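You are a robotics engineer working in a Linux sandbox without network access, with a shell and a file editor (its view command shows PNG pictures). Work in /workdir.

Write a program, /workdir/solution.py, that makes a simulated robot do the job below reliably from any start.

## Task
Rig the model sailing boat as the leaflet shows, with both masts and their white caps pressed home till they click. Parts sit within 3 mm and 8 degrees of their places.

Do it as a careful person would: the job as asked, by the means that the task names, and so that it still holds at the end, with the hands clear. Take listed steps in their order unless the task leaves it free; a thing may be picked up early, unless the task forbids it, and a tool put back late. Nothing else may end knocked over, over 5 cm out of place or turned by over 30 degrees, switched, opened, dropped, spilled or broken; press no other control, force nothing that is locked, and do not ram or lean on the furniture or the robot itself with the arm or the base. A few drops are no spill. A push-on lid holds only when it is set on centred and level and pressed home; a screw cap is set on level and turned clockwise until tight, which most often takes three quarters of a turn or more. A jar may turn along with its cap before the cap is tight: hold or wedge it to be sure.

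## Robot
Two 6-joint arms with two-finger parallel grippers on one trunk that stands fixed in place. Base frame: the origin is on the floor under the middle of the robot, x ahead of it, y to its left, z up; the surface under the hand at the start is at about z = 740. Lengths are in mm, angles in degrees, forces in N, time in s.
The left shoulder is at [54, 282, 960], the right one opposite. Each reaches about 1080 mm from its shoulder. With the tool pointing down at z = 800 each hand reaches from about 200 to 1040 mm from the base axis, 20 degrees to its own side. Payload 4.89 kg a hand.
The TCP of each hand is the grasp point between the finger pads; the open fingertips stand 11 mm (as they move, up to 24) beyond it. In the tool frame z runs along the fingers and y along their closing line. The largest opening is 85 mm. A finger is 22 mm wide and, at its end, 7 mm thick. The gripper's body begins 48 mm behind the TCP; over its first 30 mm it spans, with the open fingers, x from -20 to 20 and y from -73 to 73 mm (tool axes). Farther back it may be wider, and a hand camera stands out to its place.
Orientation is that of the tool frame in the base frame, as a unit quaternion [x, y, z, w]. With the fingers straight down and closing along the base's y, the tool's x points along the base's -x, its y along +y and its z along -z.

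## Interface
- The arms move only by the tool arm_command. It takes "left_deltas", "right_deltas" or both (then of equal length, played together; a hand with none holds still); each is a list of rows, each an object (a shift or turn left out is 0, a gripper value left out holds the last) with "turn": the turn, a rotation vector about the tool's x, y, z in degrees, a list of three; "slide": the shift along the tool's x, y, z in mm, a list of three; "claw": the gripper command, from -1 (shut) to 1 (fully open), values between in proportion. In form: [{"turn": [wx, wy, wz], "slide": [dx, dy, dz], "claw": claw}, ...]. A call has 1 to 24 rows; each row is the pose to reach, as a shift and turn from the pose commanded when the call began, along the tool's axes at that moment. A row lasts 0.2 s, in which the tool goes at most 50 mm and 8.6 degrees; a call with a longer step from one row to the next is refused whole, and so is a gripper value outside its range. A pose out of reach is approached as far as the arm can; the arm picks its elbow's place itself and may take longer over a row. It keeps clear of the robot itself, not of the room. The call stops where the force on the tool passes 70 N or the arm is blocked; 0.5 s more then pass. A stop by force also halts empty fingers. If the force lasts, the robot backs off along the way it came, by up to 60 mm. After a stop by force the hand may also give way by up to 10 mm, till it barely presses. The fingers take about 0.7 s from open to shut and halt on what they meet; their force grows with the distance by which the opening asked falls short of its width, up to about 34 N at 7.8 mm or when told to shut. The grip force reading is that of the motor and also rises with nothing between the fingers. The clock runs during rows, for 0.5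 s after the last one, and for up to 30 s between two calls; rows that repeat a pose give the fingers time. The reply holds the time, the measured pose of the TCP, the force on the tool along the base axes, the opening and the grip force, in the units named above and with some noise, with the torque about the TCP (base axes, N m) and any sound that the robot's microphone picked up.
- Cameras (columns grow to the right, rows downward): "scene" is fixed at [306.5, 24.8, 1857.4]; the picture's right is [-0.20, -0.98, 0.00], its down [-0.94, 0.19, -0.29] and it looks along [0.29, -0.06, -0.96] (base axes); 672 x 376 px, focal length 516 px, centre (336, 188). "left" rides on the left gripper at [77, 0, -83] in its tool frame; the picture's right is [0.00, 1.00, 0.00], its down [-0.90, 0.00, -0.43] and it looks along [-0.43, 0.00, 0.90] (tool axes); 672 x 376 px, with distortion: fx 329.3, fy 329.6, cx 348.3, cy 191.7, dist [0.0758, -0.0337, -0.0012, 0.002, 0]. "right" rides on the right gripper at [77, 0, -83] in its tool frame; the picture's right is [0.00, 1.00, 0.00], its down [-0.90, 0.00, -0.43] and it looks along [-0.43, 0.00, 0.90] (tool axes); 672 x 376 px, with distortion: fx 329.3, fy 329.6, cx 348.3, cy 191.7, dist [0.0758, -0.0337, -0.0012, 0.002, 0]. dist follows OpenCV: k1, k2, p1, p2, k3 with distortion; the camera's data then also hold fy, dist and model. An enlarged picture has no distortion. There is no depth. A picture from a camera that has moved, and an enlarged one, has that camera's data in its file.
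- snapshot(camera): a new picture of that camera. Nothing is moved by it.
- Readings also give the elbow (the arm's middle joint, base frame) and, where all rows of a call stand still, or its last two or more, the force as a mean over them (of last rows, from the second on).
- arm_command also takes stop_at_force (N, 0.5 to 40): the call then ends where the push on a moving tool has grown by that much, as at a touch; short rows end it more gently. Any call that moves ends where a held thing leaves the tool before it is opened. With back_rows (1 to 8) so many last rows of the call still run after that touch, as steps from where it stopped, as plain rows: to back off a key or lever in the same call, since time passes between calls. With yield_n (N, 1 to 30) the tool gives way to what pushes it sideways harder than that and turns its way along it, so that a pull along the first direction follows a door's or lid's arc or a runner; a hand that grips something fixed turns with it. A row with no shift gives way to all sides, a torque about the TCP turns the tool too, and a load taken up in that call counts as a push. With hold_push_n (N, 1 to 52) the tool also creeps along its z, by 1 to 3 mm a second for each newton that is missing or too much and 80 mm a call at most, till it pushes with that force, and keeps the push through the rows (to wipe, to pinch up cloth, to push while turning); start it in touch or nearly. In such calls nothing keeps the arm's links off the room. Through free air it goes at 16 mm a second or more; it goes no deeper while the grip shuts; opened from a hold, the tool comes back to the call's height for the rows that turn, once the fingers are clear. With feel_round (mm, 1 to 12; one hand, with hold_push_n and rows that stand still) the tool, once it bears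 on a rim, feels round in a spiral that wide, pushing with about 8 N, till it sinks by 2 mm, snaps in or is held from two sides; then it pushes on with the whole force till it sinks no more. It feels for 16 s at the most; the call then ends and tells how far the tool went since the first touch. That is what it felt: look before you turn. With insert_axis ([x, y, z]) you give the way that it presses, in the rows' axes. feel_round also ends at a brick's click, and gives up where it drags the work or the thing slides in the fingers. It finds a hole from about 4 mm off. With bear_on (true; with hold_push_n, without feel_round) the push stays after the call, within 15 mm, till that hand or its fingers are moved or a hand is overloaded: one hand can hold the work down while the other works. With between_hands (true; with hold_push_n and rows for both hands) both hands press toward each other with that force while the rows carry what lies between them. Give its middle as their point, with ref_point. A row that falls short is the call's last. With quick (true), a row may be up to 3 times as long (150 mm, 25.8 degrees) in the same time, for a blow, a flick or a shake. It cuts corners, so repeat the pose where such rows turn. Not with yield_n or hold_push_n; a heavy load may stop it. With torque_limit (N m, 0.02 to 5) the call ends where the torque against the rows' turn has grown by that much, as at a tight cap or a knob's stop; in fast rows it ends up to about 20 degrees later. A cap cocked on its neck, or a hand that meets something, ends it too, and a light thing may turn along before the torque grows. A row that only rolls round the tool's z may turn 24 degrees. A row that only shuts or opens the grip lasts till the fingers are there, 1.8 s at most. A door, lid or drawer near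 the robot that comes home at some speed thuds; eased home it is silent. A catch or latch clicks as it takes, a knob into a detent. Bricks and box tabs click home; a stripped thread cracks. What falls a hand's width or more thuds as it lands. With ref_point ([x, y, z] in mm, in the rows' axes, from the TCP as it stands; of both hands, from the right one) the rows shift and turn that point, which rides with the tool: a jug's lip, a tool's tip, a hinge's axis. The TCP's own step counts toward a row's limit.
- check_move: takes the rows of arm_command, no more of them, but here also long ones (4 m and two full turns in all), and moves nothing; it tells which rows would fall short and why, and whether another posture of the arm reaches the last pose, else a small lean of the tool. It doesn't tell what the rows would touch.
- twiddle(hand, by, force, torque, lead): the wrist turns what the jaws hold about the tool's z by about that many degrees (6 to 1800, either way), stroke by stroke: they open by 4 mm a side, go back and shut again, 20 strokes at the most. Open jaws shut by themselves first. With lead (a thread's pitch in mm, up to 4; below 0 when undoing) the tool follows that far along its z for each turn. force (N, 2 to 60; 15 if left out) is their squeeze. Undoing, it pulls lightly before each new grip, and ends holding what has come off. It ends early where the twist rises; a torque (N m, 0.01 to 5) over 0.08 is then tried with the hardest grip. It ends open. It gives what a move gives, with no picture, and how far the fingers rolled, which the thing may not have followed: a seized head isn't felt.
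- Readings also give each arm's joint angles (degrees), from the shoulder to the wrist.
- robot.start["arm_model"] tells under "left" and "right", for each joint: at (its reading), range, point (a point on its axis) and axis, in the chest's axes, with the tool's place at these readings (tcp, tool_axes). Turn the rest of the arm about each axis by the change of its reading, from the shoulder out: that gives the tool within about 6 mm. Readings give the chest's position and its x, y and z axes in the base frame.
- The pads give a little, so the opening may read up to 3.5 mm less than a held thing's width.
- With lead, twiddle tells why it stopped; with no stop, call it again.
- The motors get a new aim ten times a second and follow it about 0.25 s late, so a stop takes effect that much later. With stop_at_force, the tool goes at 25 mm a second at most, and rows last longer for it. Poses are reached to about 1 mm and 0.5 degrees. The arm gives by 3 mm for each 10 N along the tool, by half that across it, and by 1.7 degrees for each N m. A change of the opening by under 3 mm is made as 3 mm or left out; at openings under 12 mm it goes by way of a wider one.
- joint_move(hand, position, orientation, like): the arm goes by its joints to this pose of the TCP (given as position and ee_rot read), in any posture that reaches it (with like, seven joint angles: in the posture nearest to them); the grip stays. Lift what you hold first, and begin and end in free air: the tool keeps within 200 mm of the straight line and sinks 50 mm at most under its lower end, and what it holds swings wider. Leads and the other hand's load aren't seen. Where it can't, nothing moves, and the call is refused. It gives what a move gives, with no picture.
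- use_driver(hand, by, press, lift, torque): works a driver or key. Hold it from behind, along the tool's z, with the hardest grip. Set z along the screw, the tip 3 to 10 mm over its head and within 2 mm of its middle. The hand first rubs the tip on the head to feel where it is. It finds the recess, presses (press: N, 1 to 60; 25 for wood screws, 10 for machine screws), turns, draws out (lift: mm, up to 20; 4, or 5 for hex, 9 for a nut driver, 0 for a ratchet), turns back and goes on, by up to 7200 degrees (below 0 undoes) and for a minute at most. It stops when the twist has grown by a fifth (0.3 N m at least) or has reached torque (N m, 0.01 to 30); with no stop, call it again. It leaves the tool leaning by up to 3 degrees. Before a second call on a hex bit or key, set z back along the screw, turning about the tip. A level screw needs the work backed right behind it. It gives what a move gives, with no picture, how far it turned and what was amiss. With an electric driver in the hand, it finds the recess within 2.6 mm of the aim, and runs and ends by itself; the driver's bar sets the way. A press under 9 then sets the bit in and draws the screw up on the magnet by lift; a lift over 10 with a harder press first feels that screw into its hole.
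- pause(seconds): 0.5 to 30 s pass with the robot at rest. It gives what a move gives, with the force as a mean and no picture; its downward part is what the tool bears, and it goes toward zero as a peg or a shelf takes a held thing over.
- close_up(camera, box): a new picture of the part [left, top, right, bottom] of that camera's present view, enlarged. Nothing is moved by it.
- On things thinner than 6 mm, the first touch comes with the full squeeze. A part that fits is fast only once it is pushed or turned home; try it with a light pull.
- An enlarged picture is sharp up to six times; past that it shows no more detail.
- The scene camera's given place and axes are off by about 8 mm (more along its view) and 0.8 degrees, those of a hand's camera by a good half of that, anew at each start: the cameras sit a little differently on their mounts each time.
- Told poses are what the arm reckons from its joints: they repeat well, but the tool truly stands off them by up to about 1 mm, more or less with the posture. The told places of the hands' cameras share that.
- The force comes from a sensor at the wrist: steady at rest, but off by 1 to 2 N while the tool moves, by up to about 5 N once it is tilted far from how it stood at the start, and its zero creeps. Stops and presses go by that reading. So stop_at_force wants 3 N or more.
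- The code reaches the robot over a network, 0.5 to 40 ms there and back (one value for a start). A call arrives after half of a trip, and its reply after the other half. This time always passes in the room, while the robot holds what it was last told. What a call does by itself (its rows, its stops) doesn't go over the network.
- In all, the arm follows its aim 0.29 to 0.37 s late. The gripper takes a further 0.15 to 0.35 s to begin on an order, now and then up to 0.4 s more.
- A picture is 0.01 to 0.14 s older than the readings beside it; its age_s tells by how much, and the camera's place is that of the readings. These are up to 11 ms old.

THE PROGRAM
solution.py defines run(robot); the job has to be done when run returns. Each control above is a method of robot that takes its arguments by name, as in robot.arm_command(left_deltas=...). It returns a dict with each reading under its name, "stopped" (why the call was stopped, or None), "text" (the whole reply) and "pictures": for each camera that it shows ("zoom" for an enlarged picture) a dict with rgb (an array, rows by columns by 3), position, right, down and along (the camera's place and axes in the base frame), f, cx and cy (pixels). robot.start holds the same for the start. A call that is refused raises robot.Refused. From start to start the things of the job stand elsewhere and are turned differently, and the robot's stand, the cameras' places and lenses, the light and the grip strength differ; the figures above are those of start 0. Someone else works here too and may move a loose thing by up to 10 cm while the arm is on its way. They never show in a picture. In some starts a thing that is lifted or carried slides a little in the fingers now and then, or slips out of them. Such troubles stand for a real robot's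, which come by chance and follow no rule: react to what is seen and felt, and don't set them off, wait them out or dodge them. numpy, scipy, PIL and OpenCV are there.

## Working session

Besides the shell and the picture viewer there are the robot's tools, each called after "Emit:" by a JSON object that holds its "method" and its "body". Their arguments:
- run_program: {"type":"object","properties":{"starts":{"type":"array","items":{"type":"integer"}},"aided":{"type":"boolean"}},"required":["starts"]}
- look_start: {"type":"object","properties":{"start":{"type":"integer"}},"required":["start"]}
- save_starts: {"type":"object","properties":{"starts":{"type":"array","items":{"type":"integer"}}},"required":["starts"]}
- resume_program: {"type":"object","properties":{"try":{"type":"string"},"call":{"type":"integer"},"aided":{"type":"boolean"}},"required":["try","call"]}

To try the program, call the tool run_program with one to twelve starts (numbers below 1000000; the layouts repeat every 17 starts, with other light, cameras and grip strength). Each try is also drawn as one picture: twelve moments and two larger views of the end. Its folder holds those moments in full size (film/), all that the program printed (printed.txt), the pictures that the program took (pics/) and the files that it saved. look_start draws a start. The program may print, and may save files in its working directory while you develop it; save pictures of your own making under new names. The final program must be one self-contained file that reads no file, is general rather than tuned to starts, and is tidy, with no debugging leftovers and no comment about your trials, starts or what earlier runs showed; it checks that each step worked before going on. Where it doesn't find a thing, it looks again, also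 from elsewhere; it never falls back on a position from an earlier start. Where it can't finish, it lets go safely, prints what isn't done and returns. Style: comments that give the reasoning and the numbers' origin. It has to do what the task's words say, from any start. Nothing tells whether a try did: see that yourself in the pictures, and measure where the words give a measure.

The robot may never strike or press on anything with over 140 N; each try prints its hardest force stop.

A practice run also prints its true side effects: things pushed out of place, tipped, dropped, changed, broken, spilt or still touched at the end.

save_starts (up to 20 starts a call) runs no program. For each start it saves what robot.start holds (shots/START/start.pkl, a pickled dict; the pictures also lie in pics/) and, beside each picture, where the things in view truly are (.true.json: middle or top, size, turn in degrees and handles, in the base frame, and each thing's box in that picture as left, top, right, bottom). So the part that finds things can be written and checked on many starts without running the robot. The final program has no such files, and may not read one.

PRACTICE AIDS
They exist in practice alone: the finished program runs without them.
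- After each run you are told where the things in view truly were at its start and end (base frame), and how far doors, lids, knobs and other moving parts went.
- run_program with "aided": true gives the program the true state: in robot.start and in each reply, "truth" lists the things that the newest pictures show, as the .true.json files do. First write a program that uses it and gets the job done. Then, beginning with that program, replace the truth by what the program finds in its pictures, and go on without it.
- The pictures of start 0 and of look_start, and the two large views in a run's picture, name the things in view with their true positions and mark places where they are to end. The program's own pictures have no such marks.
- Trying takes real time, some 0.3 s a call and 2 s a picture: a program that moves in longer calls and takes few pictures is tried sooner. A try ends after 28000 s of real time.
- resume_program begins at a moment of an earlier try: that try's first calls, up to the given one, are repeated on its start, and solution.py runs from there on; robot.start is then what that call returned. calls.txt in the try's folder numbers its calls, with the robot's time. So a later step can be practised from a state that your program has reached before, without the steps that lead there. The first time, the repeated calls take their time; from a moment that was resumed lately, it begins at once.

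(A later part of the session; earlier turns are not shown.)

```bash
cd /workdir && wc src/*.py dev/*.py && cat src/a_geometry.py src/b_models.py
```

```text
   101    425   3075 src/a_geometry.py
   435   2766  19767 src/b_models.py
   306   2128  16470 src/c_vision.py
   130    819   6495 src/d_arm.py
   189   1249  10132 src/e_scene.py
   219   1491  12395 src/f_looking.py
   160    924   8031 src/g_handling.py
    51    174   2905 dev/ba.py
    32    116   1740 dev/base0.py
    10     36    529 dev/e1.py
    36     50   1249 dev/e2.py
    31     50   1249 dev/e3.py
    15     26    637 dev/e4.py
    29     85   1618 dev/e5.py
   102    356   6239 dev/eng0.py
    42    138   2522 dev/lib.py
    53    451   3901 dev/log.py
    36    125   2783 dev/mh.py
    41    138   3424 dev/mm.py
    10     41    558 dev/mont.py
    35    115   2502 dev/mp.py
    12     36    799 dev/ortho.py
    11     37    740 dev/run1.py
    21     57   1153 dev/survey0.py
    18     60   1014 dev/survey1.py
    34    128   1973 dev/survey2.py
     9     41    598 dev/t1.py
    11     53    776 dev/t10.py
    13     56    761 dev/t2.py
    22    102   1676 dev/t3.py
    11     51    769 dev/t4.py
    13     89   1124 dev/t5.py
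    10     42    699 dev/t6.py
    13     60    908 dev/t7.py
    10     63    902 dev/t8.py
    12     58    820 dev/t9.py
  2283  12636 122933 total
"""Rig the model sailing boat as its leaflet shows.

The program holds a measured 3-D model of the hull, of the fixtures the kit lies on and of every
part.  It finds them by fitting these models to the hand cameras' pictures, plans each pick and
place against the same models, lines a held part up with its place in one picture that shows both,
lowers it by feel and looks again to see that it sits.  Lengths are in mm, angles in degrees.
"""
import collections
import functools
import itertools

import cv2
import numpy as np
from scipy.optimize import least_squares
from scipy.spatial import cKDTree
from scipy.spatial.transform import Rotation

X, Y, Z = np.eye(3)
TABLE = 740.0                           # height of the table top, from the task
DOWN = np.diag([-1.0, 1.0, -1.0])       # tool axes with the fingers straight down
RANDOM = np.random.default_rng(0)


class Trouble(Exception):
    """A step did not work out; the caller looks again and tries anew."""


# ---------------------------------------------------------------------------- geometry

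def norm(v):
    return np.linalg.norm(v, axis=-1)


def unit(v):
    v = np.asarray(v, float)
    return v / np.maximum(norm(v), 1e-9)[..., None]


def turn(vector):
    """Rotation matrix (or a stack of them) of a rotation vector."""
    return Rotation.from_rotvec(np.asarray(vector, float), degrees=True).as_matrix()


def turn_of(R):
    return Rotation.from_matrix(R).as_rotvec(degrees=True)


def pose(p=(0, 0, 0), R=np.eye(3)):
    """4 x 4 pose (or a stack of them) from a position and axes."""
    p, R = np.asarray(p, float), np.asarray(R, float)
    T = np.zeros(np.broadcast_shapes(p.shape[:-1], R.shape[:-2]) + (4, 4))
    T[..., :3, :3], T[..., :3, 3], T[..., 3, 3] = R, p, 1
    return T


def nudge(twist):
    """Pose of a shift and a rotation vector, six numbers in all."""
    return pose(twist[:3], turn(twist[3:]))


def twist_of(T):
    return np.concatenate([T[:3, 3], turn_of(T[:3, :3])])


def spot(x, y, z, yaw=0.0):
    return pose((x, y, z), turn(yaw * Z))


def inverse(T):
    return np.linalg.inv(T)


def apply(T, points):
    """Points (n x 3) carried by a pose, or by each of a stack of poses."""
    return np.asarray(points, float) @ np.swapaxes(T[..., :3, :3], -1, -2) + T[..., None, :3, 3]


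def shifted(T, by):
    return pose(T[..., :3, 3] + by, T[..., :3, :3])


def axes_along(z):
    """Some right-handed axes whose third is z."""
    z = unit(z)
    x = unit(np.cross(Y if abs(z[1]) < 0.9 else X, z))
    return np.column_stack([x, np.cross(z, x), z])


def swing(a, b):
    """Rotation vector of the shortest turn that takes direction a to direction b."""
    axis = np.cross(a, b)
    return unit(axis) * np.degrees(np.arctan2(norm(axis), np.sum(a * b, -1)))[..., None]


def angle(a, b):
    return np.degrees(np.arccos(np.clip(np.sum(unit(a) * unit(b), -1), -1, 1)))


def steps(a, b, size):
    """Evenly spaced values from a to b, both included, at most size apart."""
    return np.linspace(a, b, int(np.ceil(np.linalg.norm(np.subtract(b, a)) / size - 1e-9)) + 1)


# ---------------------------------------------------------------------------- models
# All sizes below were measured in enlarged hand-camera pictures of the kit and the gripper.

class Solids:
    """Boxes and cylinders (axis along their z), for telling what hides or touches what."""

    def __init__(self, frames=(), halves=(), rounds=()):
        self.frames = np.array(frames, float).reshape(-1, 4, 4)
        self.halves = np.array(halves, float).reshape(-1, 3)
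        self.rounds = np.array(rounds, bool)

    def __add__(self, other):
        return Solids(np.concatenate([self.frames, other.frames]),
                      np.concatenate([self.halves, other.halves]),
                      np.concatenate([self.rounds, other.rounds]))

    def __getitem__(self, keep):
        return Solids(self.frames[keep], self.halves[keep], self.rounds[keep])

    def at(self, T):
        return Solids(T @ self.frames, self.halves, self.rounds)

    def local(self, points):
        return (points[None] - self.frames[:, None, :3, 3]) @ self.frames[:, :3, :3]

    def corners(self):
        signs = np.array(list(itertools.product((-1, 1), repeat=3)))
        return apply(self.frames, signs * self.halves[:, None])

    def gap(self, points, limit):
        """Least distance from a solid to a point, below zero inside it, and at most limit."""
        if not len(points):
            return limit
        corners = self.corners()
        near = self[((corners.min(1) < points.max(0) + limit) & (corners.max(1) > points.min(0) - limit)).all(1)]
        q, r = near.local(points), near.rounds
        d = abs(q) - near.halves[:, None]
        d[r, :, 0] = np.hypot(q[r, :, 0], q[r, :, 1]) - near.halves[r, :1]
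        d[r, :, 1] = -1e3
        d = d[d.max(-1) < limit]
        return (norm(np.maximum(d, 0)) + np.minimum(d.max(-1), 0)).min(initial=limit)

    def hide(self, points, eye):
        """Which of the points one of the solids hides from the eye."""
        if not len(points):
            return np.zeros(0, bool)
        way = eye - points.mean(0)
        centres = self.frames[:, :3, 3] - points.mean(0)
        aside = norm(centres - np.clip(centres @ way / (way @ way), 0, 1)[:, None] * way)
        near = self[aside < norm(self.halves) + norm(points - points.mean(0)).max()]
        o = near.local(points)
        v = near.local(eye[None]) - o
        v[abs(v) < 1e-9] = 1e-9
        h = np.maximum(near.halves - 0.35, 0.05)[:, None]   # so a solid doesn't hide its own edges
        a, b = (-h - o) / v, (h - o) / v
        enter, leave = np.minimum(a, b).max(-1), np.maximum(a, b).min(-1)
        r = near.rounds
        A, B = (v[r, :, :2] ** 2).sum(-1), (o[r, :, :2] * v[r, :, :2]).sum(-1)
        root = np.sqrt(np.maximum(B * B - A * ((o[r, :, :2] ** 2).sum(-1) - h[r, :, 0] ** 2), 0))
        enter[r], leave[r] = np.maximum(enter[r], (-B - root) / A), np.minimum(leave[r], (root - B) / A)
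        return (np.minimum(leave, 1) > np.maximum(enter, 0) + 1e-6).any(0)


class Model:
    """A rigid thing as solids, edge samples for fitting, and colour probes for searching."""

    def __init__(self, spacing, ups=(Z,)):
        self.spacing = spacing          # between edge samples, and between skin points
        self.ups = np.array(ups)        # the directions that point up when it is at rest
        self.solids = Solids()
        self.edges = np.zeros((0, 7))   # point, tangent and, for a rod's outline, signed radius
        self.probes = {}                # colour name -> points that show it, the main colour first
        self.skin = np.zeros((0, 3))    # points on the surface

    def trace(self, points, tangents, radius=0.0):
        rows = np.column_stack([points, np.broadcast_to(unit(tangents), np.shape(points)),
                                np.full(len(points), radius)])
        self.edges = np.vstack([self.edges, rows])

    def line(self, a, b, radius=0.0):
        a, b = np.asarray(a, float), np.asarray(b, float)
        n = max(3, round(norm(b - a) / self.spacing))
        for r in {radius, -radius}:
            self.trace(a + np.linspace(0, 1, n + 2)[1:-1, None] * (b - a), b - a, r)

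    def path(self, points):
            self.line(a, b)

    def rim(self, centre, length, width):
        signs = np.array([(1, 1, 0), (-1, 1, 0), (-1, -1, 0), (1, -1, 0), (1, 1, 0)])
        self.path(centre + signs * (length / 2, width / 2, 0))

    def circle(self, centre, radius, axis=Z):
        a = np.linspace(0, 2 * np.pi, max(8, round(2.8 * np.pi * radius / self.spacing)), endpoint=False)
        u, v, _ = axes_along(axis).T
        cos, sin = np.cos(a)[:, None], np.sin(a)[:, None]
        self.trace(centre + radius * (cos * u + sin * v), cos * v - sin * u)

    def box(self, centre, size, R=np.eye(3), edges="all"):
        """edges: "all", "upper" (it stands on something) or None."""
        T, half = pose(centre, R), np.array(size) / 2
        self.solids += Solids([T], [half], [False])
        for k, i, j in itertools.product(range(3), (-1, 1), (-1, 1)):
            a, b = np.roll([1, i, j], k) * half, np.roll([-1, i, j], k) * half
            if edges == "all" or edges == "upper" and max(a[2], b[2]) > 0:
                self.line(*apply(T, [a, b]))
        grid = np.stack(np.meshgrid(*[steps(-h, h, self.spacing * 1.4) for h in half]), -1).reshape(-1, 3)
        self.skin = np.vstack([self.skin, apply(T, grid[(abs(grid) > half - 1e-6).any(1)])])

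    def socket(self, top, depth, outer, inner):
        """A block with an oblong hole; top is the middle of its mouth."""
        top, outer, inner = np.array(top, float), np.array(outer), np.array(inner)
        for side in (1, -1):
            x, y = side * (outer + inner) / 4
            self.box(top + (x, 0, -depth / 2), ((outer - inner)[0] / 2, outer[1], depth), edges=None)
            self.box(top + (0, y, -depth / 2), (inner[0], (outer - inner)[1] / 2, depth), edges=None)
            for x in (outer[0] / 2, -outer[0] / 2):
                self.line(top + (x, side * outer[1] / 2, 0), top + (x, side * outer[1] / 2, -depth))
        self.rim(top, *outer)
        self.rim(top, *inner)

    def rod(self, a, b, radius, outline=True):
        a, b = np.asarray(a, float), np.asarray(b, float)
        R = axes_along(b - a)
        self.solids += Solids([pose((a + b) / 2, R)], [(radius, radius, norm(b - a) / 2)], [True])
        if outline:
            self.line(a, b, radius)
        around = np.linspace(0, 2 * np.pi, max(6, round(2 * radius)), endpoint=False)
        ring = radius * np.column_stack([np.cos(around), np.sin(around)]) @ R[:, :2].T
        hoops = (steps(a, b, self.spacing)[:, None] + ring).reshape(-1, 3)
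        self.skin = np.vstack([self.skin, hoops, a + ring[::2] / 2, b + ring[::2] / 2])

    def link(self, a, b, depth, width):
        """A bar from a to b, both in a plane x = const or y = const; depth is across that plane."""
        a, b = np.asarray(a, float), np.asarray(b, float)
        across = X if a[0] == b[0] else Y
        R = np.column_stack([across, np.cross(unit(b - a), across), unit(b - a)])
        self.box((a + b) / 2, (depth, width, norm(b - a)), R, None)

    def paint(self, colour, points):
        self.probes[colour] = np.vstack([self.probes.get(colour, np.zeros((0, 3))), points])

    def marks(self):
        """The model's outermost points."""
        return self.skin[np.unique(np.argmax(self.skin @ COMPASS.T, 0))]

    def middle(self):
        return (self.skin.min(0) + self.skin.max(0)) / 2

    def radius(self):
        return norm(self.marks - self.middle).max()

    def arms(self):
        """How far a typical edge lies from each axis through the middle."""
        squares = np.mean((self.edges[:, :3] - self.middle) ** 2, 0)
        return np.sqrt(squares.sum() - squares)

    def sketch(self):
        """A hundred or so of the edge samples, and which of them show from each COMPASS direction."""
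        edges = RANDOM.permutation(self.edges)[:int(50 + self.radius / 2)]
        eyes = self.middle + 500 * COMPASS
        return edges, np.array([~self.solids.hide(outline(edges, np.eye(4), eye)[0], eye) for eye in eyes])


def patch(xs, ys, zs):
    return np.array(list(itertools.product(xs, ys, zs)), float)


COMPASS = unit([v for v in patch(*[range(-2, 3)] * 3) if abs(v).max() == 2])   # 98 directions all round


# The hull's axes: origin on the table under the middle of its keel, x to the bow, y to port.
GUNWALE = 85.0
STATION = {"orange": -205.0, "green": 65.0, "yellow": 150.0}    # the thwarts, with the steps below
PIN_SPREAD = {"orange": 30.4, "green": 41.3, "yellow": 26.75}   # their pins, off the centre line
POLE_X = 30.0 - 32.0 * np.arange(6)                             # the poles' pins, from forward
RING_X = (-165.0, 108.0)
SLOT_Y = -67.2
SOLE, STAND = 62.0, 18.0                                        # floor of the hull, top of its stand


def half_beam(x):
    """Middle of the 8 mm wide gunwale."""
    return np.polyval(BEAM, x / 100)


BEAM = np.polyfit(np.array([-239, -179, -119, -59, 1, 61, 121, 181, 229]) / 100,
                  [23.75, 34.72, 42.03, 45.64, 45.68, 41.77, 32.92, 18.65, 2.9], 6)


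def hull_model():
    m = Model(3.5)

    def pin(x, y, top, radius):
        m.rod((x, y, GUNWALE), (x, y, top - 1), radius)
        m.circle((x, y, top - 0.4 * radius), radius)
        m.skin = np.vstack([m.skin, (x, y, top)])

    x, joints = steps(-235, 205, 6), steps(-242, 226, 20)
    for side in (1, -1):
        slope = side * (half_beam(x + 0.5) - half_beam(x - 0.5))
        for off in (4.04, -4.04):
            m.trace(np.column_stack([x, side * (half_beam(x) + off), GUNWALE + 0 * x]),
                    np.column_stack([1 + 0 * x, slope, 0 * x]))
        for a, b in itertools.pairwise([np.array([j, side * half_beam(j), GUNWALE - 13]) for j in joints]):
            along = unit(b - a)
            m.box((a + b) / 2, (norm(b - a), 7.4, 26), np.column_stack([along, np.cross(Z, along), Z]), None)
        for name, station in STATION.items():
            pin(station, side * PIN_SPREAD[name], 97.1, 3)
        for guide in POLE_X + side * 8.8:
            pin(guide, half_beam(guide), 97, 2)
    for a, b in itertools.pairwise(joints[::2]):
        m.box(((a + b) / 2, 0, SOLE - 10), (b - a, 2 * half_beam((a + b) / 2), 20), edges=None)
    m.box((-239, 0, 70), (6, 46, 30), edges=None)               # transom
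    m.box((236, 0, 78), (14, 6, 44), edges=None)                # stem post
    for station in POLE_X:
        pin(station, -half_beam(station), 101.1, 3)
    for station in STATION.values():
        m.socket((station, 0, 72), 10, (21.8, 21.8), (11.8, 11.8))
    for station in RING_X:
        m.circle((station, 0, 71), 14.8)
        m.circle((station, 0, 71), 11.65)
    m.socket((0, SLOT_Y, 28.8), 10.8, (126, 18), (111.8, 7.3))
    m.spacing = 8
    m.box((0, -5.2, 8.7), (339, 149.6, 17.4), edges="upper")
    x = steps(-220, 200, 20)
    for side in (1, 0, -1):
        m.paint("wood", np.column_stack([x, side * half_beam(x) * 0.7, 75 + 0 * x]))
    m.paint("dark", patch(steps(-155, 155, 30), (-68, 58), [STAND]))
    m.paint("table", np.vstack([patch((-290, 280), (-30, 0, 30), [0]), patch((-210, 215), (-75, 75), [0]),
                                patch(steps(-150, 150, 50), (-105, 100), [0])]))
    return m


# The fixtures' axes: origin on the table under the middle of the tray, x toward the leaflet.
# Tray, pole rack and mast holder are screwed down, and the leaflet's easel stands behind them.
MAST_SOCKETS = ((5, -410), (-135, -410))
OAR_SOCKET = (-245, -410)
SOCKET_TOP, RAIL_TOP, PLATE_TOP = 40.0, 18.0, 8.0
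BOARD_REST = (0, -140)
TABLE_X, TABLE_Y = (-560, 300), (-588, 620)


def fixtures_model():
    m = Model(6)
    for x, y, length, width in ((0, 0, 80, 410), (-45, 345, 130, 200), (-123, -400, 294, 70), (-194, -325, 40, 60)):
        m.box((x, y, 3.8), (length, width, 7.6), edges="upper")
        m.paint("wood", patch(x + steps(-0.4 * length, 0.4 * length, 45), y + steps(-0.4 * width, 0.4 * width, 45), [8]))
    m.spacing = 3
    for x, y, length, width in ((17, 120, 8, 150), (-17, 120, 8, 150), (-95, 345, 8, 192), (0, 345, 8, 192),
                                (7, -140, 6.4, 108), (-7, -140, 6.4, 108)):
        m.box((x, y, 13), (length, width, 10), edges="upper")
    for x, y in MAST_SOCKETS + (OAR_SOCKET,):
        m.socket((x, y, SOCKET_TOP), 32, (30, 30), (11, 11))
    m.paint("table", np.vstack([patch([-62], steps(-190, 200, 40), [0]), patch((-135, 45), steps(260, 440, 45), [0]),
                                patch(steps(-100, 20, 40), (225, 470), [0]), patch(steps(-250, 0, 50), [-465], [0]),
                                patch(steps(-140, 20, 40), (-335, -240), [0])]))
    return m


def easel_model():
    """The leaflet leans back on a foot plate, about opposite the tray; the fixtures' axes."""
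    m = Model(8)
    sheet = pose((78, 0, 4), turn(-47 * Y))
    m.path(apply(sheet, [(290, -202, 0), (0, -202, 0), (0, 202, 0), (290, 202, 0)]))
    m.box(apply(sheet, [(158, 0, -3)])[0], (316, 406, 8), sheet[:3, :3], None)
    m.box((172, 0, 3), (190, 406, 6), edges=None)
    m.paint("table", patch(steps(100, 240, 35), (-225, 225), [0]))
    return m


def neighbour_model():
    """The next table adjoins the mast holder's end, with its own easel and toy; it is left alone."""
    m = Model(14)
    m.box((-130, -654, 118), (860, 100, 236), edges=None)
    return m


def keg_model():
    m = Model(2, (Z, X))
    m.rod(-13 * Z, 13 * Z, 11)
    m.rod(-18 * Z, 18 * Z, 9.5, outline=False)
    for side in (Z, -Z):
        m.circle(18 * side, 9.5)
        m.circle(8.7 * side, 11.1)      # the black hoops
        m.circle(12.2 * side, 11.1)
    m.paint("brown", np.vstack([patch((-6, 0, 6), (-6, 0, 6), (-16, 0, 16))]))
    return m


def cap_model():
    """Origin in the middle of the open underside; the top is a blunt cone."""
    m = Model(1.5, (Z, X))
    m.rod(0 * Z, 14 * Z, 9)
    m.rod(12 * Z, 19 * Z, 4.4, outline=False)
    for z, radius in ((0.2, 8.9), (0, 3.3), (14.2, 8.9), (19, 4.4)):
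        m.circle(z * Z, radius)
    m.paint("white", patch((-5, 0, 5), (-5, 0, 5), (5, 13)))
    return m


def board_model():
    m = Model(2.5, (Z, Y, -Y))
    m.box((0, 0, 0), (110, 6, 32))
    m.paint("wood", patch(steps(-50, 50, 12), [0], (-2, 13)))
    return m


def thwart_model(colour):
    m = Model(2.5)
    spread = PIN_SPREAD[colour]
    m.box((0, 0, 0), (25.9, 2 * spread + 15.9, 6.8))
    for z in (3.4, -3.4):
        m.rim((0, 0, z), 11.2, 11.2)
        for y in (spread, -spread):
            m.circle((0, y, z), 3.68)
    m.paint(colour, patch((-10, 10), steps(-spread - 5, spread + 5, 10), [0]))
    return m


def pole_model():
    """Origin in the eye, y along the shaft."""
    m = Model(2.5)
    m.rod(-5.5 * Z, 5.5 * Z, 9)
    for z in (5.5, -5.5):
        m.circle(z * Z, 9)
        m.circle(z * Z, 3.68)
    m.rod(130 * Y, 148 * Y, 5.5)
    m.circle(130 * Y, 5.5, Y)
    m.circle(148 * Y, 5.5, Y)
    m.spacing = 4
    m.rod(9 * Y, 130 * Y, 5.35)
    m.paint("brown", np.vstack([patch((-2, 2), steps(12, 126, 12), [0]), patch((-6, 6), (-3, 3), [3])]))
    m.paint("white", patch((-2, 2), (134, 139, 144), [0]))
    return m


PEG, PEG_WIDTH = 28.0, 10.0             # the square foot of the masts and of the oar's post


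def oar_model():
    """Origin under the post's shoulder, the blade toward -x."""
    m = Model(2.5, (Z, Y, -Y))
    m.box((0, 0, 18), (15.7, 15.7, 36))
    m.box((0, 0, -PEG / 2), (PEG_WIDTH, PEG_WIDTH, PEG))
    loom = pose(22.2 * Z, turn(-13 * Y))
    m.rod(*apply(loom, [28 * X, -80 * X]), 4)
    m.circle(apply(loom, [28 * X])[0], 4, loom[:3, 0])
    m.box(apply(loom, [-108 * X])[0], (44, 2.6, 22), loom[:3, :3], None)
    outline = np.array([(-70, 0, 4), (-92, 0, 12), (-130, 0, 11), (-130, 0, -11), (-92, 0, -12), (-70, 0, -4)])
    for y in (1.3, -1.3):
        m.path(apply(loom, outline + y * Y))
    m.paint("red", apply(loom, patch(steps(-126, -90, 9), [0], (-7, 0, 7))))
    m.paint("wood", patch((-4, 4), (-4, 4), (6, 32)))
    m.paint("dark", apply(loom, patch(list(steps(-66, -14, 9)) + [14, 24], [0], [0])))
    return m


SAIL_TURN = 210.0                       # from the bow to the sails, set by the masts' square feet
MAST_TOP = {"red": 165.0, "yellow": 135.5}      # shoulder to masthead; a 10 mm brass peg follows


def mast_model(colour):
    """Origin under the collar, z up the mast, x along the sail."""
    top = MAST_TOP[colour]
    tack, clew, peak, throat, stripe = {
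        "red": ((6, 28), (124.8, 34), (145.2, 161.1), (6, 133.4), (49.4, 73.6, 67.4, 91.4)),
        "yellow": ((6, 28.5), (81.9, 34.4), (95.2, 131.8), (6, 104.3), (45.3, 63.9, 59.2, 77.6))}[colour]
    m = Model(3, (Y, -Y))
    m.box((0, 0, -PEG / 2), (PEG_WIDTH, PEG_WIDTH, PEG), turn(-SAIL_TURN * Z))
    m.rod(0 * Z, 11 * Z, 7.5)
    m.circle(0 * Z, 7.5)
    m.rod(13 * Z, top * Z, 6)
    m.circle(top * Z, 6)
    m.rod(top * Z, (top + 9.5) * Z, 2.9)
    m.circle((top + 10) * Z, 2)
    tack, clew, peak, throat = corners = np.insert(np.array([tack, clew, peak, throat]), 1, 0, axis=1)
    m.rod((6, 3, 52), peak + 3 * Y, 2, outline=False)           # the sprit
    for t in steps(0.05, 0.95, 0.075):                          # the cloth, strip by strip
        m.link(tack + t * (throat - tack), clew + t * (peak - clew), 1.0, 0.085 * (throat - tack)[2])
    m.spacing = 5
    for y in (0.5, -0.5):
        m.path(corners + y * Y)
        for z0, z1 in (stripe[0::2], stripe[1::2]):
            m.line((6, y, z0), (clew[0] + (peak - clew)[0] * (z1 - clew[2]) / (peak - clew)[2], y, z1))
    for s in steps(0.08, 0.94, 0.17):
        foot, head = tack + s * (clew - tack), throat + s * (peak - throat)
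        x = 6 + s * (clew[0] - 6)
        z = (1 - s) * np.mean(stripe[:2]) + s * np.mean(stripe[2:])
        if colour == "yellow":      # its stripe is the one colour that nothing else has
            m.paint("teal", patch([x], [0], (z - 5, z + 5)))
        m.paint(colour, foot + np.array([0.07, 0.66, 0.8, 0.94])[:, None] * (head - foot))
        if colour == "red":
            m.paint("white", patch([x], [0], (z - 5, z + 5)))
    m.paint("wood", patch([0], [0], steps(-22, top - 4, 14)))
    return m


def fingertip(opening):
    """How far the fingertips stand beyond the TCP; they swing on 57 mm links."""
    return np.sqrt(57.0 ** 2 - (opening / 2 - 4.9) ** 2) - 33.1


CAMERA = pose((77, 0, -83), np.column_stack([Y, turn(-25.5 * Y) @ -X, turn(-25.5 * Y) @ Z]))


@functools.cache
def gripper_model(opening):
    """The gripper in its tool axes; the two pads come first."""
    m = Model(6)
    h, tip = opening / 2, fingertip(opening)
    for s in (1, -1):
        m.box((0, s * (h + 3.3), tip - 18.75), (22, 6.6, 37.5), edges=None)
    for s in (1, -1):
        m.box((0, s * (h + 9.7), tip - 24), (15, 6.6, 36), edges=None)
        m.box((0, s * (h + 8), tip - 46), (28, 15, 16), edges=None)
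        knuckle = (0, s * (56 + 0.1 * opening), -62 - 0.33 * opening)
        m.link((0, s * (h + 22), tip - 45), knuckle, 28, 20)
        m.link((0, s * (h + 8), tip - 54), (0, s * 13, -80), 38, 14)
        m.link((0, s * 20, -84), np.add(knuckle, (0, 6 * s, -2)), 20, 20)
    m.box((0, 0, -60), (40, 52, 24), edges=None)
    m.box((0, 0, -86), (40, 82, 32), edges=None)
    m.rod(-99 * Z, -290 * Z, 39, outline=False)
    m.box((-45, 0, -102), (26, 30, 42), edges=None)             # cable plug
    m.box((83, 0, -100), (46, 38, 42), edges=None)              # camera, with room for its mount to vary
    m.link((36, 0, -124), (70, 0, -108), 16, 14)
    return m
```

```bash
cd /workdir && cat src/c_vision.py
```

```text
# ---------------------------------------------------------------------------- vision

# Hue, saturation and brightness (against the table's) of each material, from shade to glare.
COLOURS = {
    "table": ((55, 170), (0.08, 0.90), (0.3, 3.0)),
    "wood": ((34, 46), (0.25, 1.00), (0.45, 3.0)),
    "dark": ((8, 30), (0.45, 1.00), (0.1, 0.9)),
    "brown": ((21, 32), (0.55, 1.00), (0.45, 1.4)),
    "white": ((-90, 62), (0.00, 0.27), (1.0, 4.0)),
    "red": ((-15, 14), (0.35, 1.00), (0.7, 4.0)),
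    "yellow": ((39, 52), (0.75, 1.00), (1.0, 4.0)),
    "green": ((84, 125), (0.70, 1.00), (0.3, 2.0)),
    "teal": ((132, 165), (0.55, 1.00), (0.4, 3.0)),
    "orange": ((22, 31), (0.88, 1.00), (0.8, 3.0)),
}
NOWHERE = np.zeros((0, 3))


def within(values, limits, soft):
    """1 between the limits, falling to 0 at the given distance outside them."""
    return np.clip(np.minimum(values - limits[0], limits[1] - values) / soft + 1, 0, 1)


def sample(image, uv):
    """Bilinear samples at pixel places (a x b x 2); zero outside the picture."""
    return cv2.remap(image, uv.astype(np.float32), None, cv2.INTER_LINEAR)


class View:
    """An enlarged (so undistorted) picture of a hand camera."""

    def __init__(self, picture, arm):
        self.arm, self.told, self.tool = arm, told_camera(picture), arm.tool
        self.rgb, self.f = np.asarray(picture["rgb"], np.uint8), picture["f"]
        self.centre = np.array([picture["cx"], picture["cy"]]) - 0.5    # to whole pixels' middles
        self.size = np.array(self.rgb.shape[1::-1])
        self.gripper = gripper_model(round(arm.opening)).solids[:-2].at(arm.tool)     # without the camera itself
        self.gripper.halves = self.gripper.halves + 1.2
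        self.layers = {}

    @property
    def camera(self):
        return self.told @ self.arm.camera_error

    @property
    def eye(self):
        return self.camera[:3, 3]

    def project(self, points):
        camera = self.camera
        q = (points - camera[:3, 3]) @ camera[:3, :3]
        depth = np.maximum(q[..., 2], 1.0)
        return q[..., :2] * (self.f / depth)[..., None] + self.centre, depth

    def rays(self, uv):
        return np.column_stack([(uv - self.centre) / self.f, np.ones(len(uv))]) @ self.camera[:3, :3].T

    def inside(self, uv, margin=4):
        return ((uv > margin) & (uv < self.size - margin)).all(-1)

    def smooth(self):
        """The picture on a square-root scale, so that edges in the shade count like lit ones."""
        if "smooth" not in self.layers:
            self.layers["smooth"] = cv2.GaussianBlur(np.sqrt(self.rgb.astype(np.float32) + 8) * 20, (0, 0), 0.8)
        return self.layers["smooth"]

    def layer(self, name, level):
        """A colour's likeness, or the edges' directions, blurred and shrunk by 2 ** level (1 or more)."""
        if (name, level) not in self.layers:
            if level > 1:
                found = cv2.pyrDown(self.layer(name, level - 1)) * (1.6 if name == "edges" else 1)
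            else:
                found = self.edge_field() if name == "edges" else self.likeness(name)
            self.layers[name, level] = found
        return self.layers[name, level]

    def likeness(self, colour):
        hue, saturation, value = cv2.split(cv2.cvtColor(cv2.pyrDown(self.rgb).astype(np.float32), cv2.COLOR_RGB2HSV))
        hue[hue > 270] -= 360
        hue[saturation < 0.09] = 40     # the hue of a grey is noise; the light is warm
        table = (hue > 62) & (hue < 170)
        value /= np.percentile(value[table], 70) if table.mean() > 0.05 else np.median(value) + 1
        hues, saturations, values = COLOURS[colour]
        return (within(hue, hues, 5) * within(saturation, saturations, 0.15) * within(value, values, 0.3)).astype(np.float32)

    def edge_field(self):
        """Thin edges as vectors at twice their normal's angle, so that dark-light and light-dark agree."""
        gx, gy = (cv2.Sobel(self.smooth(), -1, *d, scale=1 / 8) for d in ((1, 0), (0, 1)))
        field = np.dstack([(gx * gx - gy * gy).sum(2), 2 * (gx * gy).sum(2)])
        power = norm(field) + 1e-6
        normal = np.arctan2(field[..., 1], field[..., 0]) / 2
        step = np.dstack([np.cos(normal), np.sin(normal)])
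        grid = np.indices(self.size, np.float32).T
        crest = (power >= sample(power, grid + step)) & (power > sample(power, grid - step))
        return cv2.GaussianBlur(cv2.pyrDown(field * (4 * crest / (power + 40))[..., None]).astype(np.float32), (0, 0), 0.6)

    def look_up(self, name, uv, blur):
        level = int(np.clip(round(np.log2(blur)), 1, 4))
        return sample(self.layer(name, level), uv / 2 ** level)

    def snap(self, uv, normals, reach):
        """The edge nearest to each pixel place along its normal: offset (px) and a weight of 0 to 1."""
        s = np.arange(-int(2 * reach) - 3, int(2 * reach) + 4)
        line, aside = uv[:, None] + s[:, None] * normals[:, None], normals[:, None, ::-1] * (1, -1)
        left, middle, right = (sample(self.smooth(), line + k * aside) for k in (-1.2, 0, 1.2))
        profile = (left + middle + right) / 3
        slope, skew = norm(profile[:, 2:] - profile[:, :-2]) / 2, norm(right - left)[:, 2:-2] / 2.4
        before, at, after, s = slope[:, :-2], slope[:, 1:-1], slope[:, 2:], s[2:-2]
        # A crest counts if it is stronger than the grain and runs within 35 degrees of the model's edge.
        weight = ((at >= before) & (at > after) & (at > 2.5) & (skew < 0.7 * at)) * at / (at + 8)
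        best = np.arange(len(uv)), np.argmax(weight * np.exp(-0.5 * (s / reach) ** 2), 1)
        bend = np.minimum(before[best] - 2 * at[best] + after[best], -1e-6)
        return s[best[1]] + np.clip((before[best] - after[best]) / (2 * bend), -0.5, 0.5), weight[best]


def outline(edges, T, eye):
    """Edge samples in the base frame with their tangents, as seen from the eye; T may be a stack."""
    points, tangents = apply(T, edges[:, :3]), edges[:, 3:6] @ np.swapaxes(T[..., :3, :3], -1, -2)
    return points + edges[:, 6:] * unit(np.cross(tangents, points - eye)), tangents


def in_sight(model, T, view, others):
    points, tangents = outline(model.edges, T, view.eye)
    seen = view.inside(view.project(points)[0]) & (angle(tangents, points - view.eye) % 160 > 20)
    for solids in (view.gripper, model.solids.at(T), others):
        seen[seen] = ~solids.hide(points[seen], view.eye)
    return seen


Fit = collections.namedtuple("Fit", "pose support seen weight")


def refine(model, T, views, others=Solids(), trust=(6, 6, 6, 10, 10, 10), about=None, reach=(2.5, 1.5, 1, 0.6, 0.4)):
    """Pull a model's edges onto the pictures' edges by robust least squares.

    trust is how far the first pose may be off (mm, degrees) along and round the axes of the frame
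    about.  The Fit gives the share of the edges in sight that were met, how many samples were in
    sight, and the inverse covariance of the pose's shift and turn in that frame.
    """
    about = pose(apply(T, model.middle[None])[0]) if about is None else about
    prior, moved, sight = np.diag(1 / np.square(np.array(trust, float))), np.zeros(6), {}
    for stage, span in enumerate(reach):
        weight, pull, met, count = prior.copy(), -prior @ moved, 0.0, 0
        for view in views:
            if stage in (0, 2):
                sight[view] = model.edges[in_sight(model, T, view, others)]
            if len(sight[view]) < 4:
                continue
            points, tangents = outline(sight[view], T, view.eye)
            uv, depth = view.project(points)
            normals = unit(view.project(points + 0.1 * tangents)[0] - uv)[:, ::-1] * (-1, 1)
            pixel = depth.mean() / view.f
            offset, strength = view.snap(uv, normals, max(1.2, span / pixel))
            error = offset * depth / view.f
            # How the edge moves along its normal for each millimetre that the point moves.
            slope = np.column_stack([normals, -np.sum(normals * (uv - view.centre), 1) / view.f])
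            slope = slope @ view.camera[:3, :3].T @ about[:3, :3]
            J = np.hstack([slope, np.radians(np.cross(apply(inverse(about), points), slope))])
            w = strength / (1 + (error / max(0.6 * span, pixel)) ** 2) ** 2 / (0.1 + pixel ** 2)
            weight += J.T @ (J * w[:, None])
            pull += J.T @ (w * error)
            met += np.sum((strength > 0) * np.exp(-0.5 * (error / (0.25 + 0.7 * pixel)) ** 2))
            count += len(error)
        step = np.linalg.solve(weight, pull)
        moved += step
        T = about @ nudge(step) @ inverse(about) @ T
    return Fit(T, met / (count + 8), count, weight)


def rate(model, poses, masks, blur):
    """How well each of many poses agrees with the masked views, blurred by so many millimetres."""
    sums, counts = np.zeros((2, len(poses))), np.zeros((2, len(poses)))
    middles = apply(poses, model.middle[None])[:, 0]
    edges, facing = model.sketch
    for view, mask in masks.items():
        uv, depth = view.project(middles)
        near = view.inside(uv, -0.7 * model.radius * view.f / depth[:, None]) & (depth > 30)
        if not near.any():
            continue
        T, pixels = poses[near], blur * view.f / np.median(depth[near])
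        for colour, probes in model.probes.items():
            uv, depth = view.project(apply(T, probes))
            reach, worth = np.moveaxis(sample(mask, uv / 4), -1, 0)
            ok = reach > depth - 14
            sums[0, near] += (ok * worth * view.look_up(colour, uv, pixels)).sum(1)
            counts[0, near] += ok.sum(1)
        way = np.einsum("ni,nij->nj", view.eye - middles[near], T[:, :3, :3])
        points, tangents = outline(edges, T, view.eye)
        uv, depth = view.project(points)
        dx, dy = np.moveaxis(unit(view.project(points + 0.5 * tangents)[0] - uv), -1, 0)
        ok = (sample(mask, uv / 4)[..., 0] > depth - 14) & facing[np.argmax(way @ COMPASS.T, 1)]
        field = view.look_up("edges", uv, pixels)
        sums[1, near] += (ok * np.clip(field[..., 0] * (dy * dy - dx * dx) - field[..., 1] * 2 * dx * dy, -0.2, 0.8)).sum(1)
        counts[1, near] += ok.sum(1)
    # A pose of which little is in sight earns little, and one that sinks into the table is marked down.
    means = sums / (counts + [[0.3 * sum(map(len, model.probes.values()))], [0.2 * len(edges)]])
    return means[0] + 2 * means[1] - 0.03 * np.maximum(TABLE - 15 * (len(masks) == 1) - 2 - apply(poses, model.marks)[..., 2].min(1), 0)


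def clutter(view, points):
    """Quarter-size picture of how far off the given surface points, or the fingers, end the view."""
    reach = np.full(view.size[::-1] // 4 + 1, 5e3, np.float32)
    uv, depth = view.project(points)
    ok = view.inside(uv, 0)
    if ok.any():
        np.minimum.at(reach, tuple(np.round(uv[ok] / 4).astype(int).T[::-1]), depth[ok])
        gap = int(np.clip(2 * view.f / np.median(depth[ok]), 2, 16)) | 1
        reach = cv2.morphologyEx(reach, cv2.MORPH_OPEN, np.ones((gap, gap), np.uint8))     # closes the gaps
    for corners in view.gripper[:10].corners():
        cv2.fillConvexPoly(reach, cv2.convexHull((view.project(corners)[0] / 4).astype(np.int32)), 0.0)
    return reach


def masks_for(views, fixed=NOWHERE, loose=NOWHERE):
    """For each view: how far it reaches, and what a colour counts for where a known thing explains it."""
    masks = {}
    for view in views:
        taken = clutter(view, loose)
        worth = np.where(cv2.erode(taken, np.ones((2, 2), np.uint8)) < 5e3, 0.4, 1).astype(np.float32)
        masks[view] = np.dstack([np.minimum(taken, clutter(view, fixed)), worth])
    return masks


def distinct(model, poses, scores, count, apart):
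    """Indices of the best poses, leaving out those that put the model about where a better one does."""
    order, kept = np.argsort(-scores)[:3000], []
    marks = apply(poses[order], model.marks)
    while len(order) and len(kept) < count:
        kept.append(order[0])
        far = norm(marks - marks[0]).mean(1) > apart
        order, marks = order[far], marks[far]
    return kept


def search(model, seeds, masks, start=6.0, keep=40, free=(1, 1, 1, 1, 1, 1)):
    """Improve rough poses by random trial at ever less blur; free scales the shifts and turns tried."""
    scores = np.concatenate([rate(model, part, masks, start) for part in np.array_split(seeds, len(seeds) // 2000 + 1)])
    poses = seeds[distinct(model, seeds, scores, keep, start)]
    for stage, blur in enumerate(np.geomspace(start, 1.2, 14)):
        twists = RANDOM.normal(size=(len(poses), 40, 6)) * RANDOM.random((len(poses), 40, 1)) * free * 1.3 * blur
        twists[..., 3:] *= np.degrees(1 / model.arms)
        twists[:, 0] = 0
        nudges = pose(twists[..., :3], turn(twists[..., 3:].reshape(-1, 3)).reshape(-1, 40, 3, 3))
        trials = poses[:, None] @ pose(model.middle) @ nudges @ pose(-model.middle)
        scores = rate(model, trials.reshape(-1, 4, 4), masks, blur).reshape(-1, 40)
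        best = trials[np.arange(len(poses)), scores.argmax(1)]
        poses = best[distinct(model, best, scores.max(1), max(5, int(keep * 0.9 ** stage)), blur)]
    return poses


def guesses(model, masks, count):
    """Random poses, resting or leaning, that put the model's main colour on a pixel of that colour."""
    colour, probes = next(iter(model.probes.items()))
    eyes, rays, weights = [], [], []
    for view, mask in masks.items():
        likeness = view.layer(colour, 2)
        rows, columns = np.nonzero(likeness > 0.3)
        rays.append(view.rays(4.0 * np.column_stack([columns, rows])))
        eyes.append(np.tile(view.eye, (len(rows), 1)))
        weights.append((likeness[rows, columns] * mask[rows, columns, 1]) ** 2 / view.f ** 2 * (view.eye[2] - TABLE) ** 2)
    eyes, rays, weights = np.vstack(eyes), np.vstack(rays), np.concatenate(weights)
    if not len(weights):
        return np.zeros((0, 4, 4))
    chosen = RANDOM.choice(len(weights), count, p=weights / weights.sum())
    ups = RANDOM.choice(model.ups, count) + RANDOM.normal(size=(count, 3)) * RANDOM.choice([0.02, 0.4], (count, 1))
    R = turn(RANDOM.uniform(0, 360, (count, 1)) * Z) @ turn(swing(unit(ups), Z))
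    probe = np.einsum("nij,nj->ni", R, RANDOM.choice(probes, count))
    # Most things lie on the table or on a plate; a dropped one may be up on the hull.
    floor = TABLE + RANDOM.choice([0, 0, 0, 8, 18, 100], count) * RANDOM.uniform(0.4, 1, count)
    height = floor - (R[:, 2] @ model.marks.T).min(1) + probe[:, 2]
    along = (height - eyes[chosen, 2]) / rays[chosen, 2]
    return pose(eyes[chosen] + along[:, None] * rays[chosen] - probe, R)


def calibrate(arm, model, T, views):
    """Correct a hand camera's told place so that views from all round agree on a thing standing at T."""
    about = pose(apply(T, model.middle[None])[0])
    for reach in ((3, 2, 1, 0.6), (1, 0.6, 0.4)):
        fits = []
        for view in views:
            firsts = [T]
            if reach[0] > 1:        # the told place may be 15 mm off, more than edges can be paired across
                seeds = shifted(T, patch(*[steps(-15, 15, 2.5)] * 3))
                firsts = search(model, seeds, masks_for([view]), start=2.5, keep=12, free=(1, 1, 2, 0, 0, 1))
            fit = max((refine(model, first, [view], trust=(8, 8, 8, 1.5, 1.5, 1.5), about=about, reach=reach)
                       for first in firsts), key=lambda fit: fit.support)
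            # The arm's own errors add some 0.4 mm and 0.08 degrees to each view.
            spread = inverse(fit.weight) + np.diag(np.repeat([0.4, 0.08], 3) ** 2)
            if fit.support > 0.55:
                fits.append((view.camera, fit.pose, np.linalg.cholesky(inverse(spread)).T))
        if len(fits) < 3:
            raise Trouble(f"the {arm.side} camera could not be calibrated")

        def misfit(x):
            true = about @ nudge(x[6:]) @ inverse(about) @ T
            rows = [weight @ twist_of(inverse(about) @ camera @ nudge(x[:6]) @ inverse(camera) @ seen @ inverse(true) @ about)
                    for camera, seen, weight in fits]
            level = [(true[2, 3] - TABLE) / 1.0, true[0, 2] / 0.003, true[1, 2] / 0.003]
            return np.concatenate(rows + [level, twist_of(arm.camera_error @ nudge(x[:6])) / np.repeat([6, 0.6], 3)])

        x = least_squares(misfit, np.zeros(12), loss="soft_l1", f_scale=2).x
        arm.camera_error = arm.camera_error @ nudge(x[:6])
        T = about @ nudge(x[6:]) @ inverse(about) @ T
    return T
```

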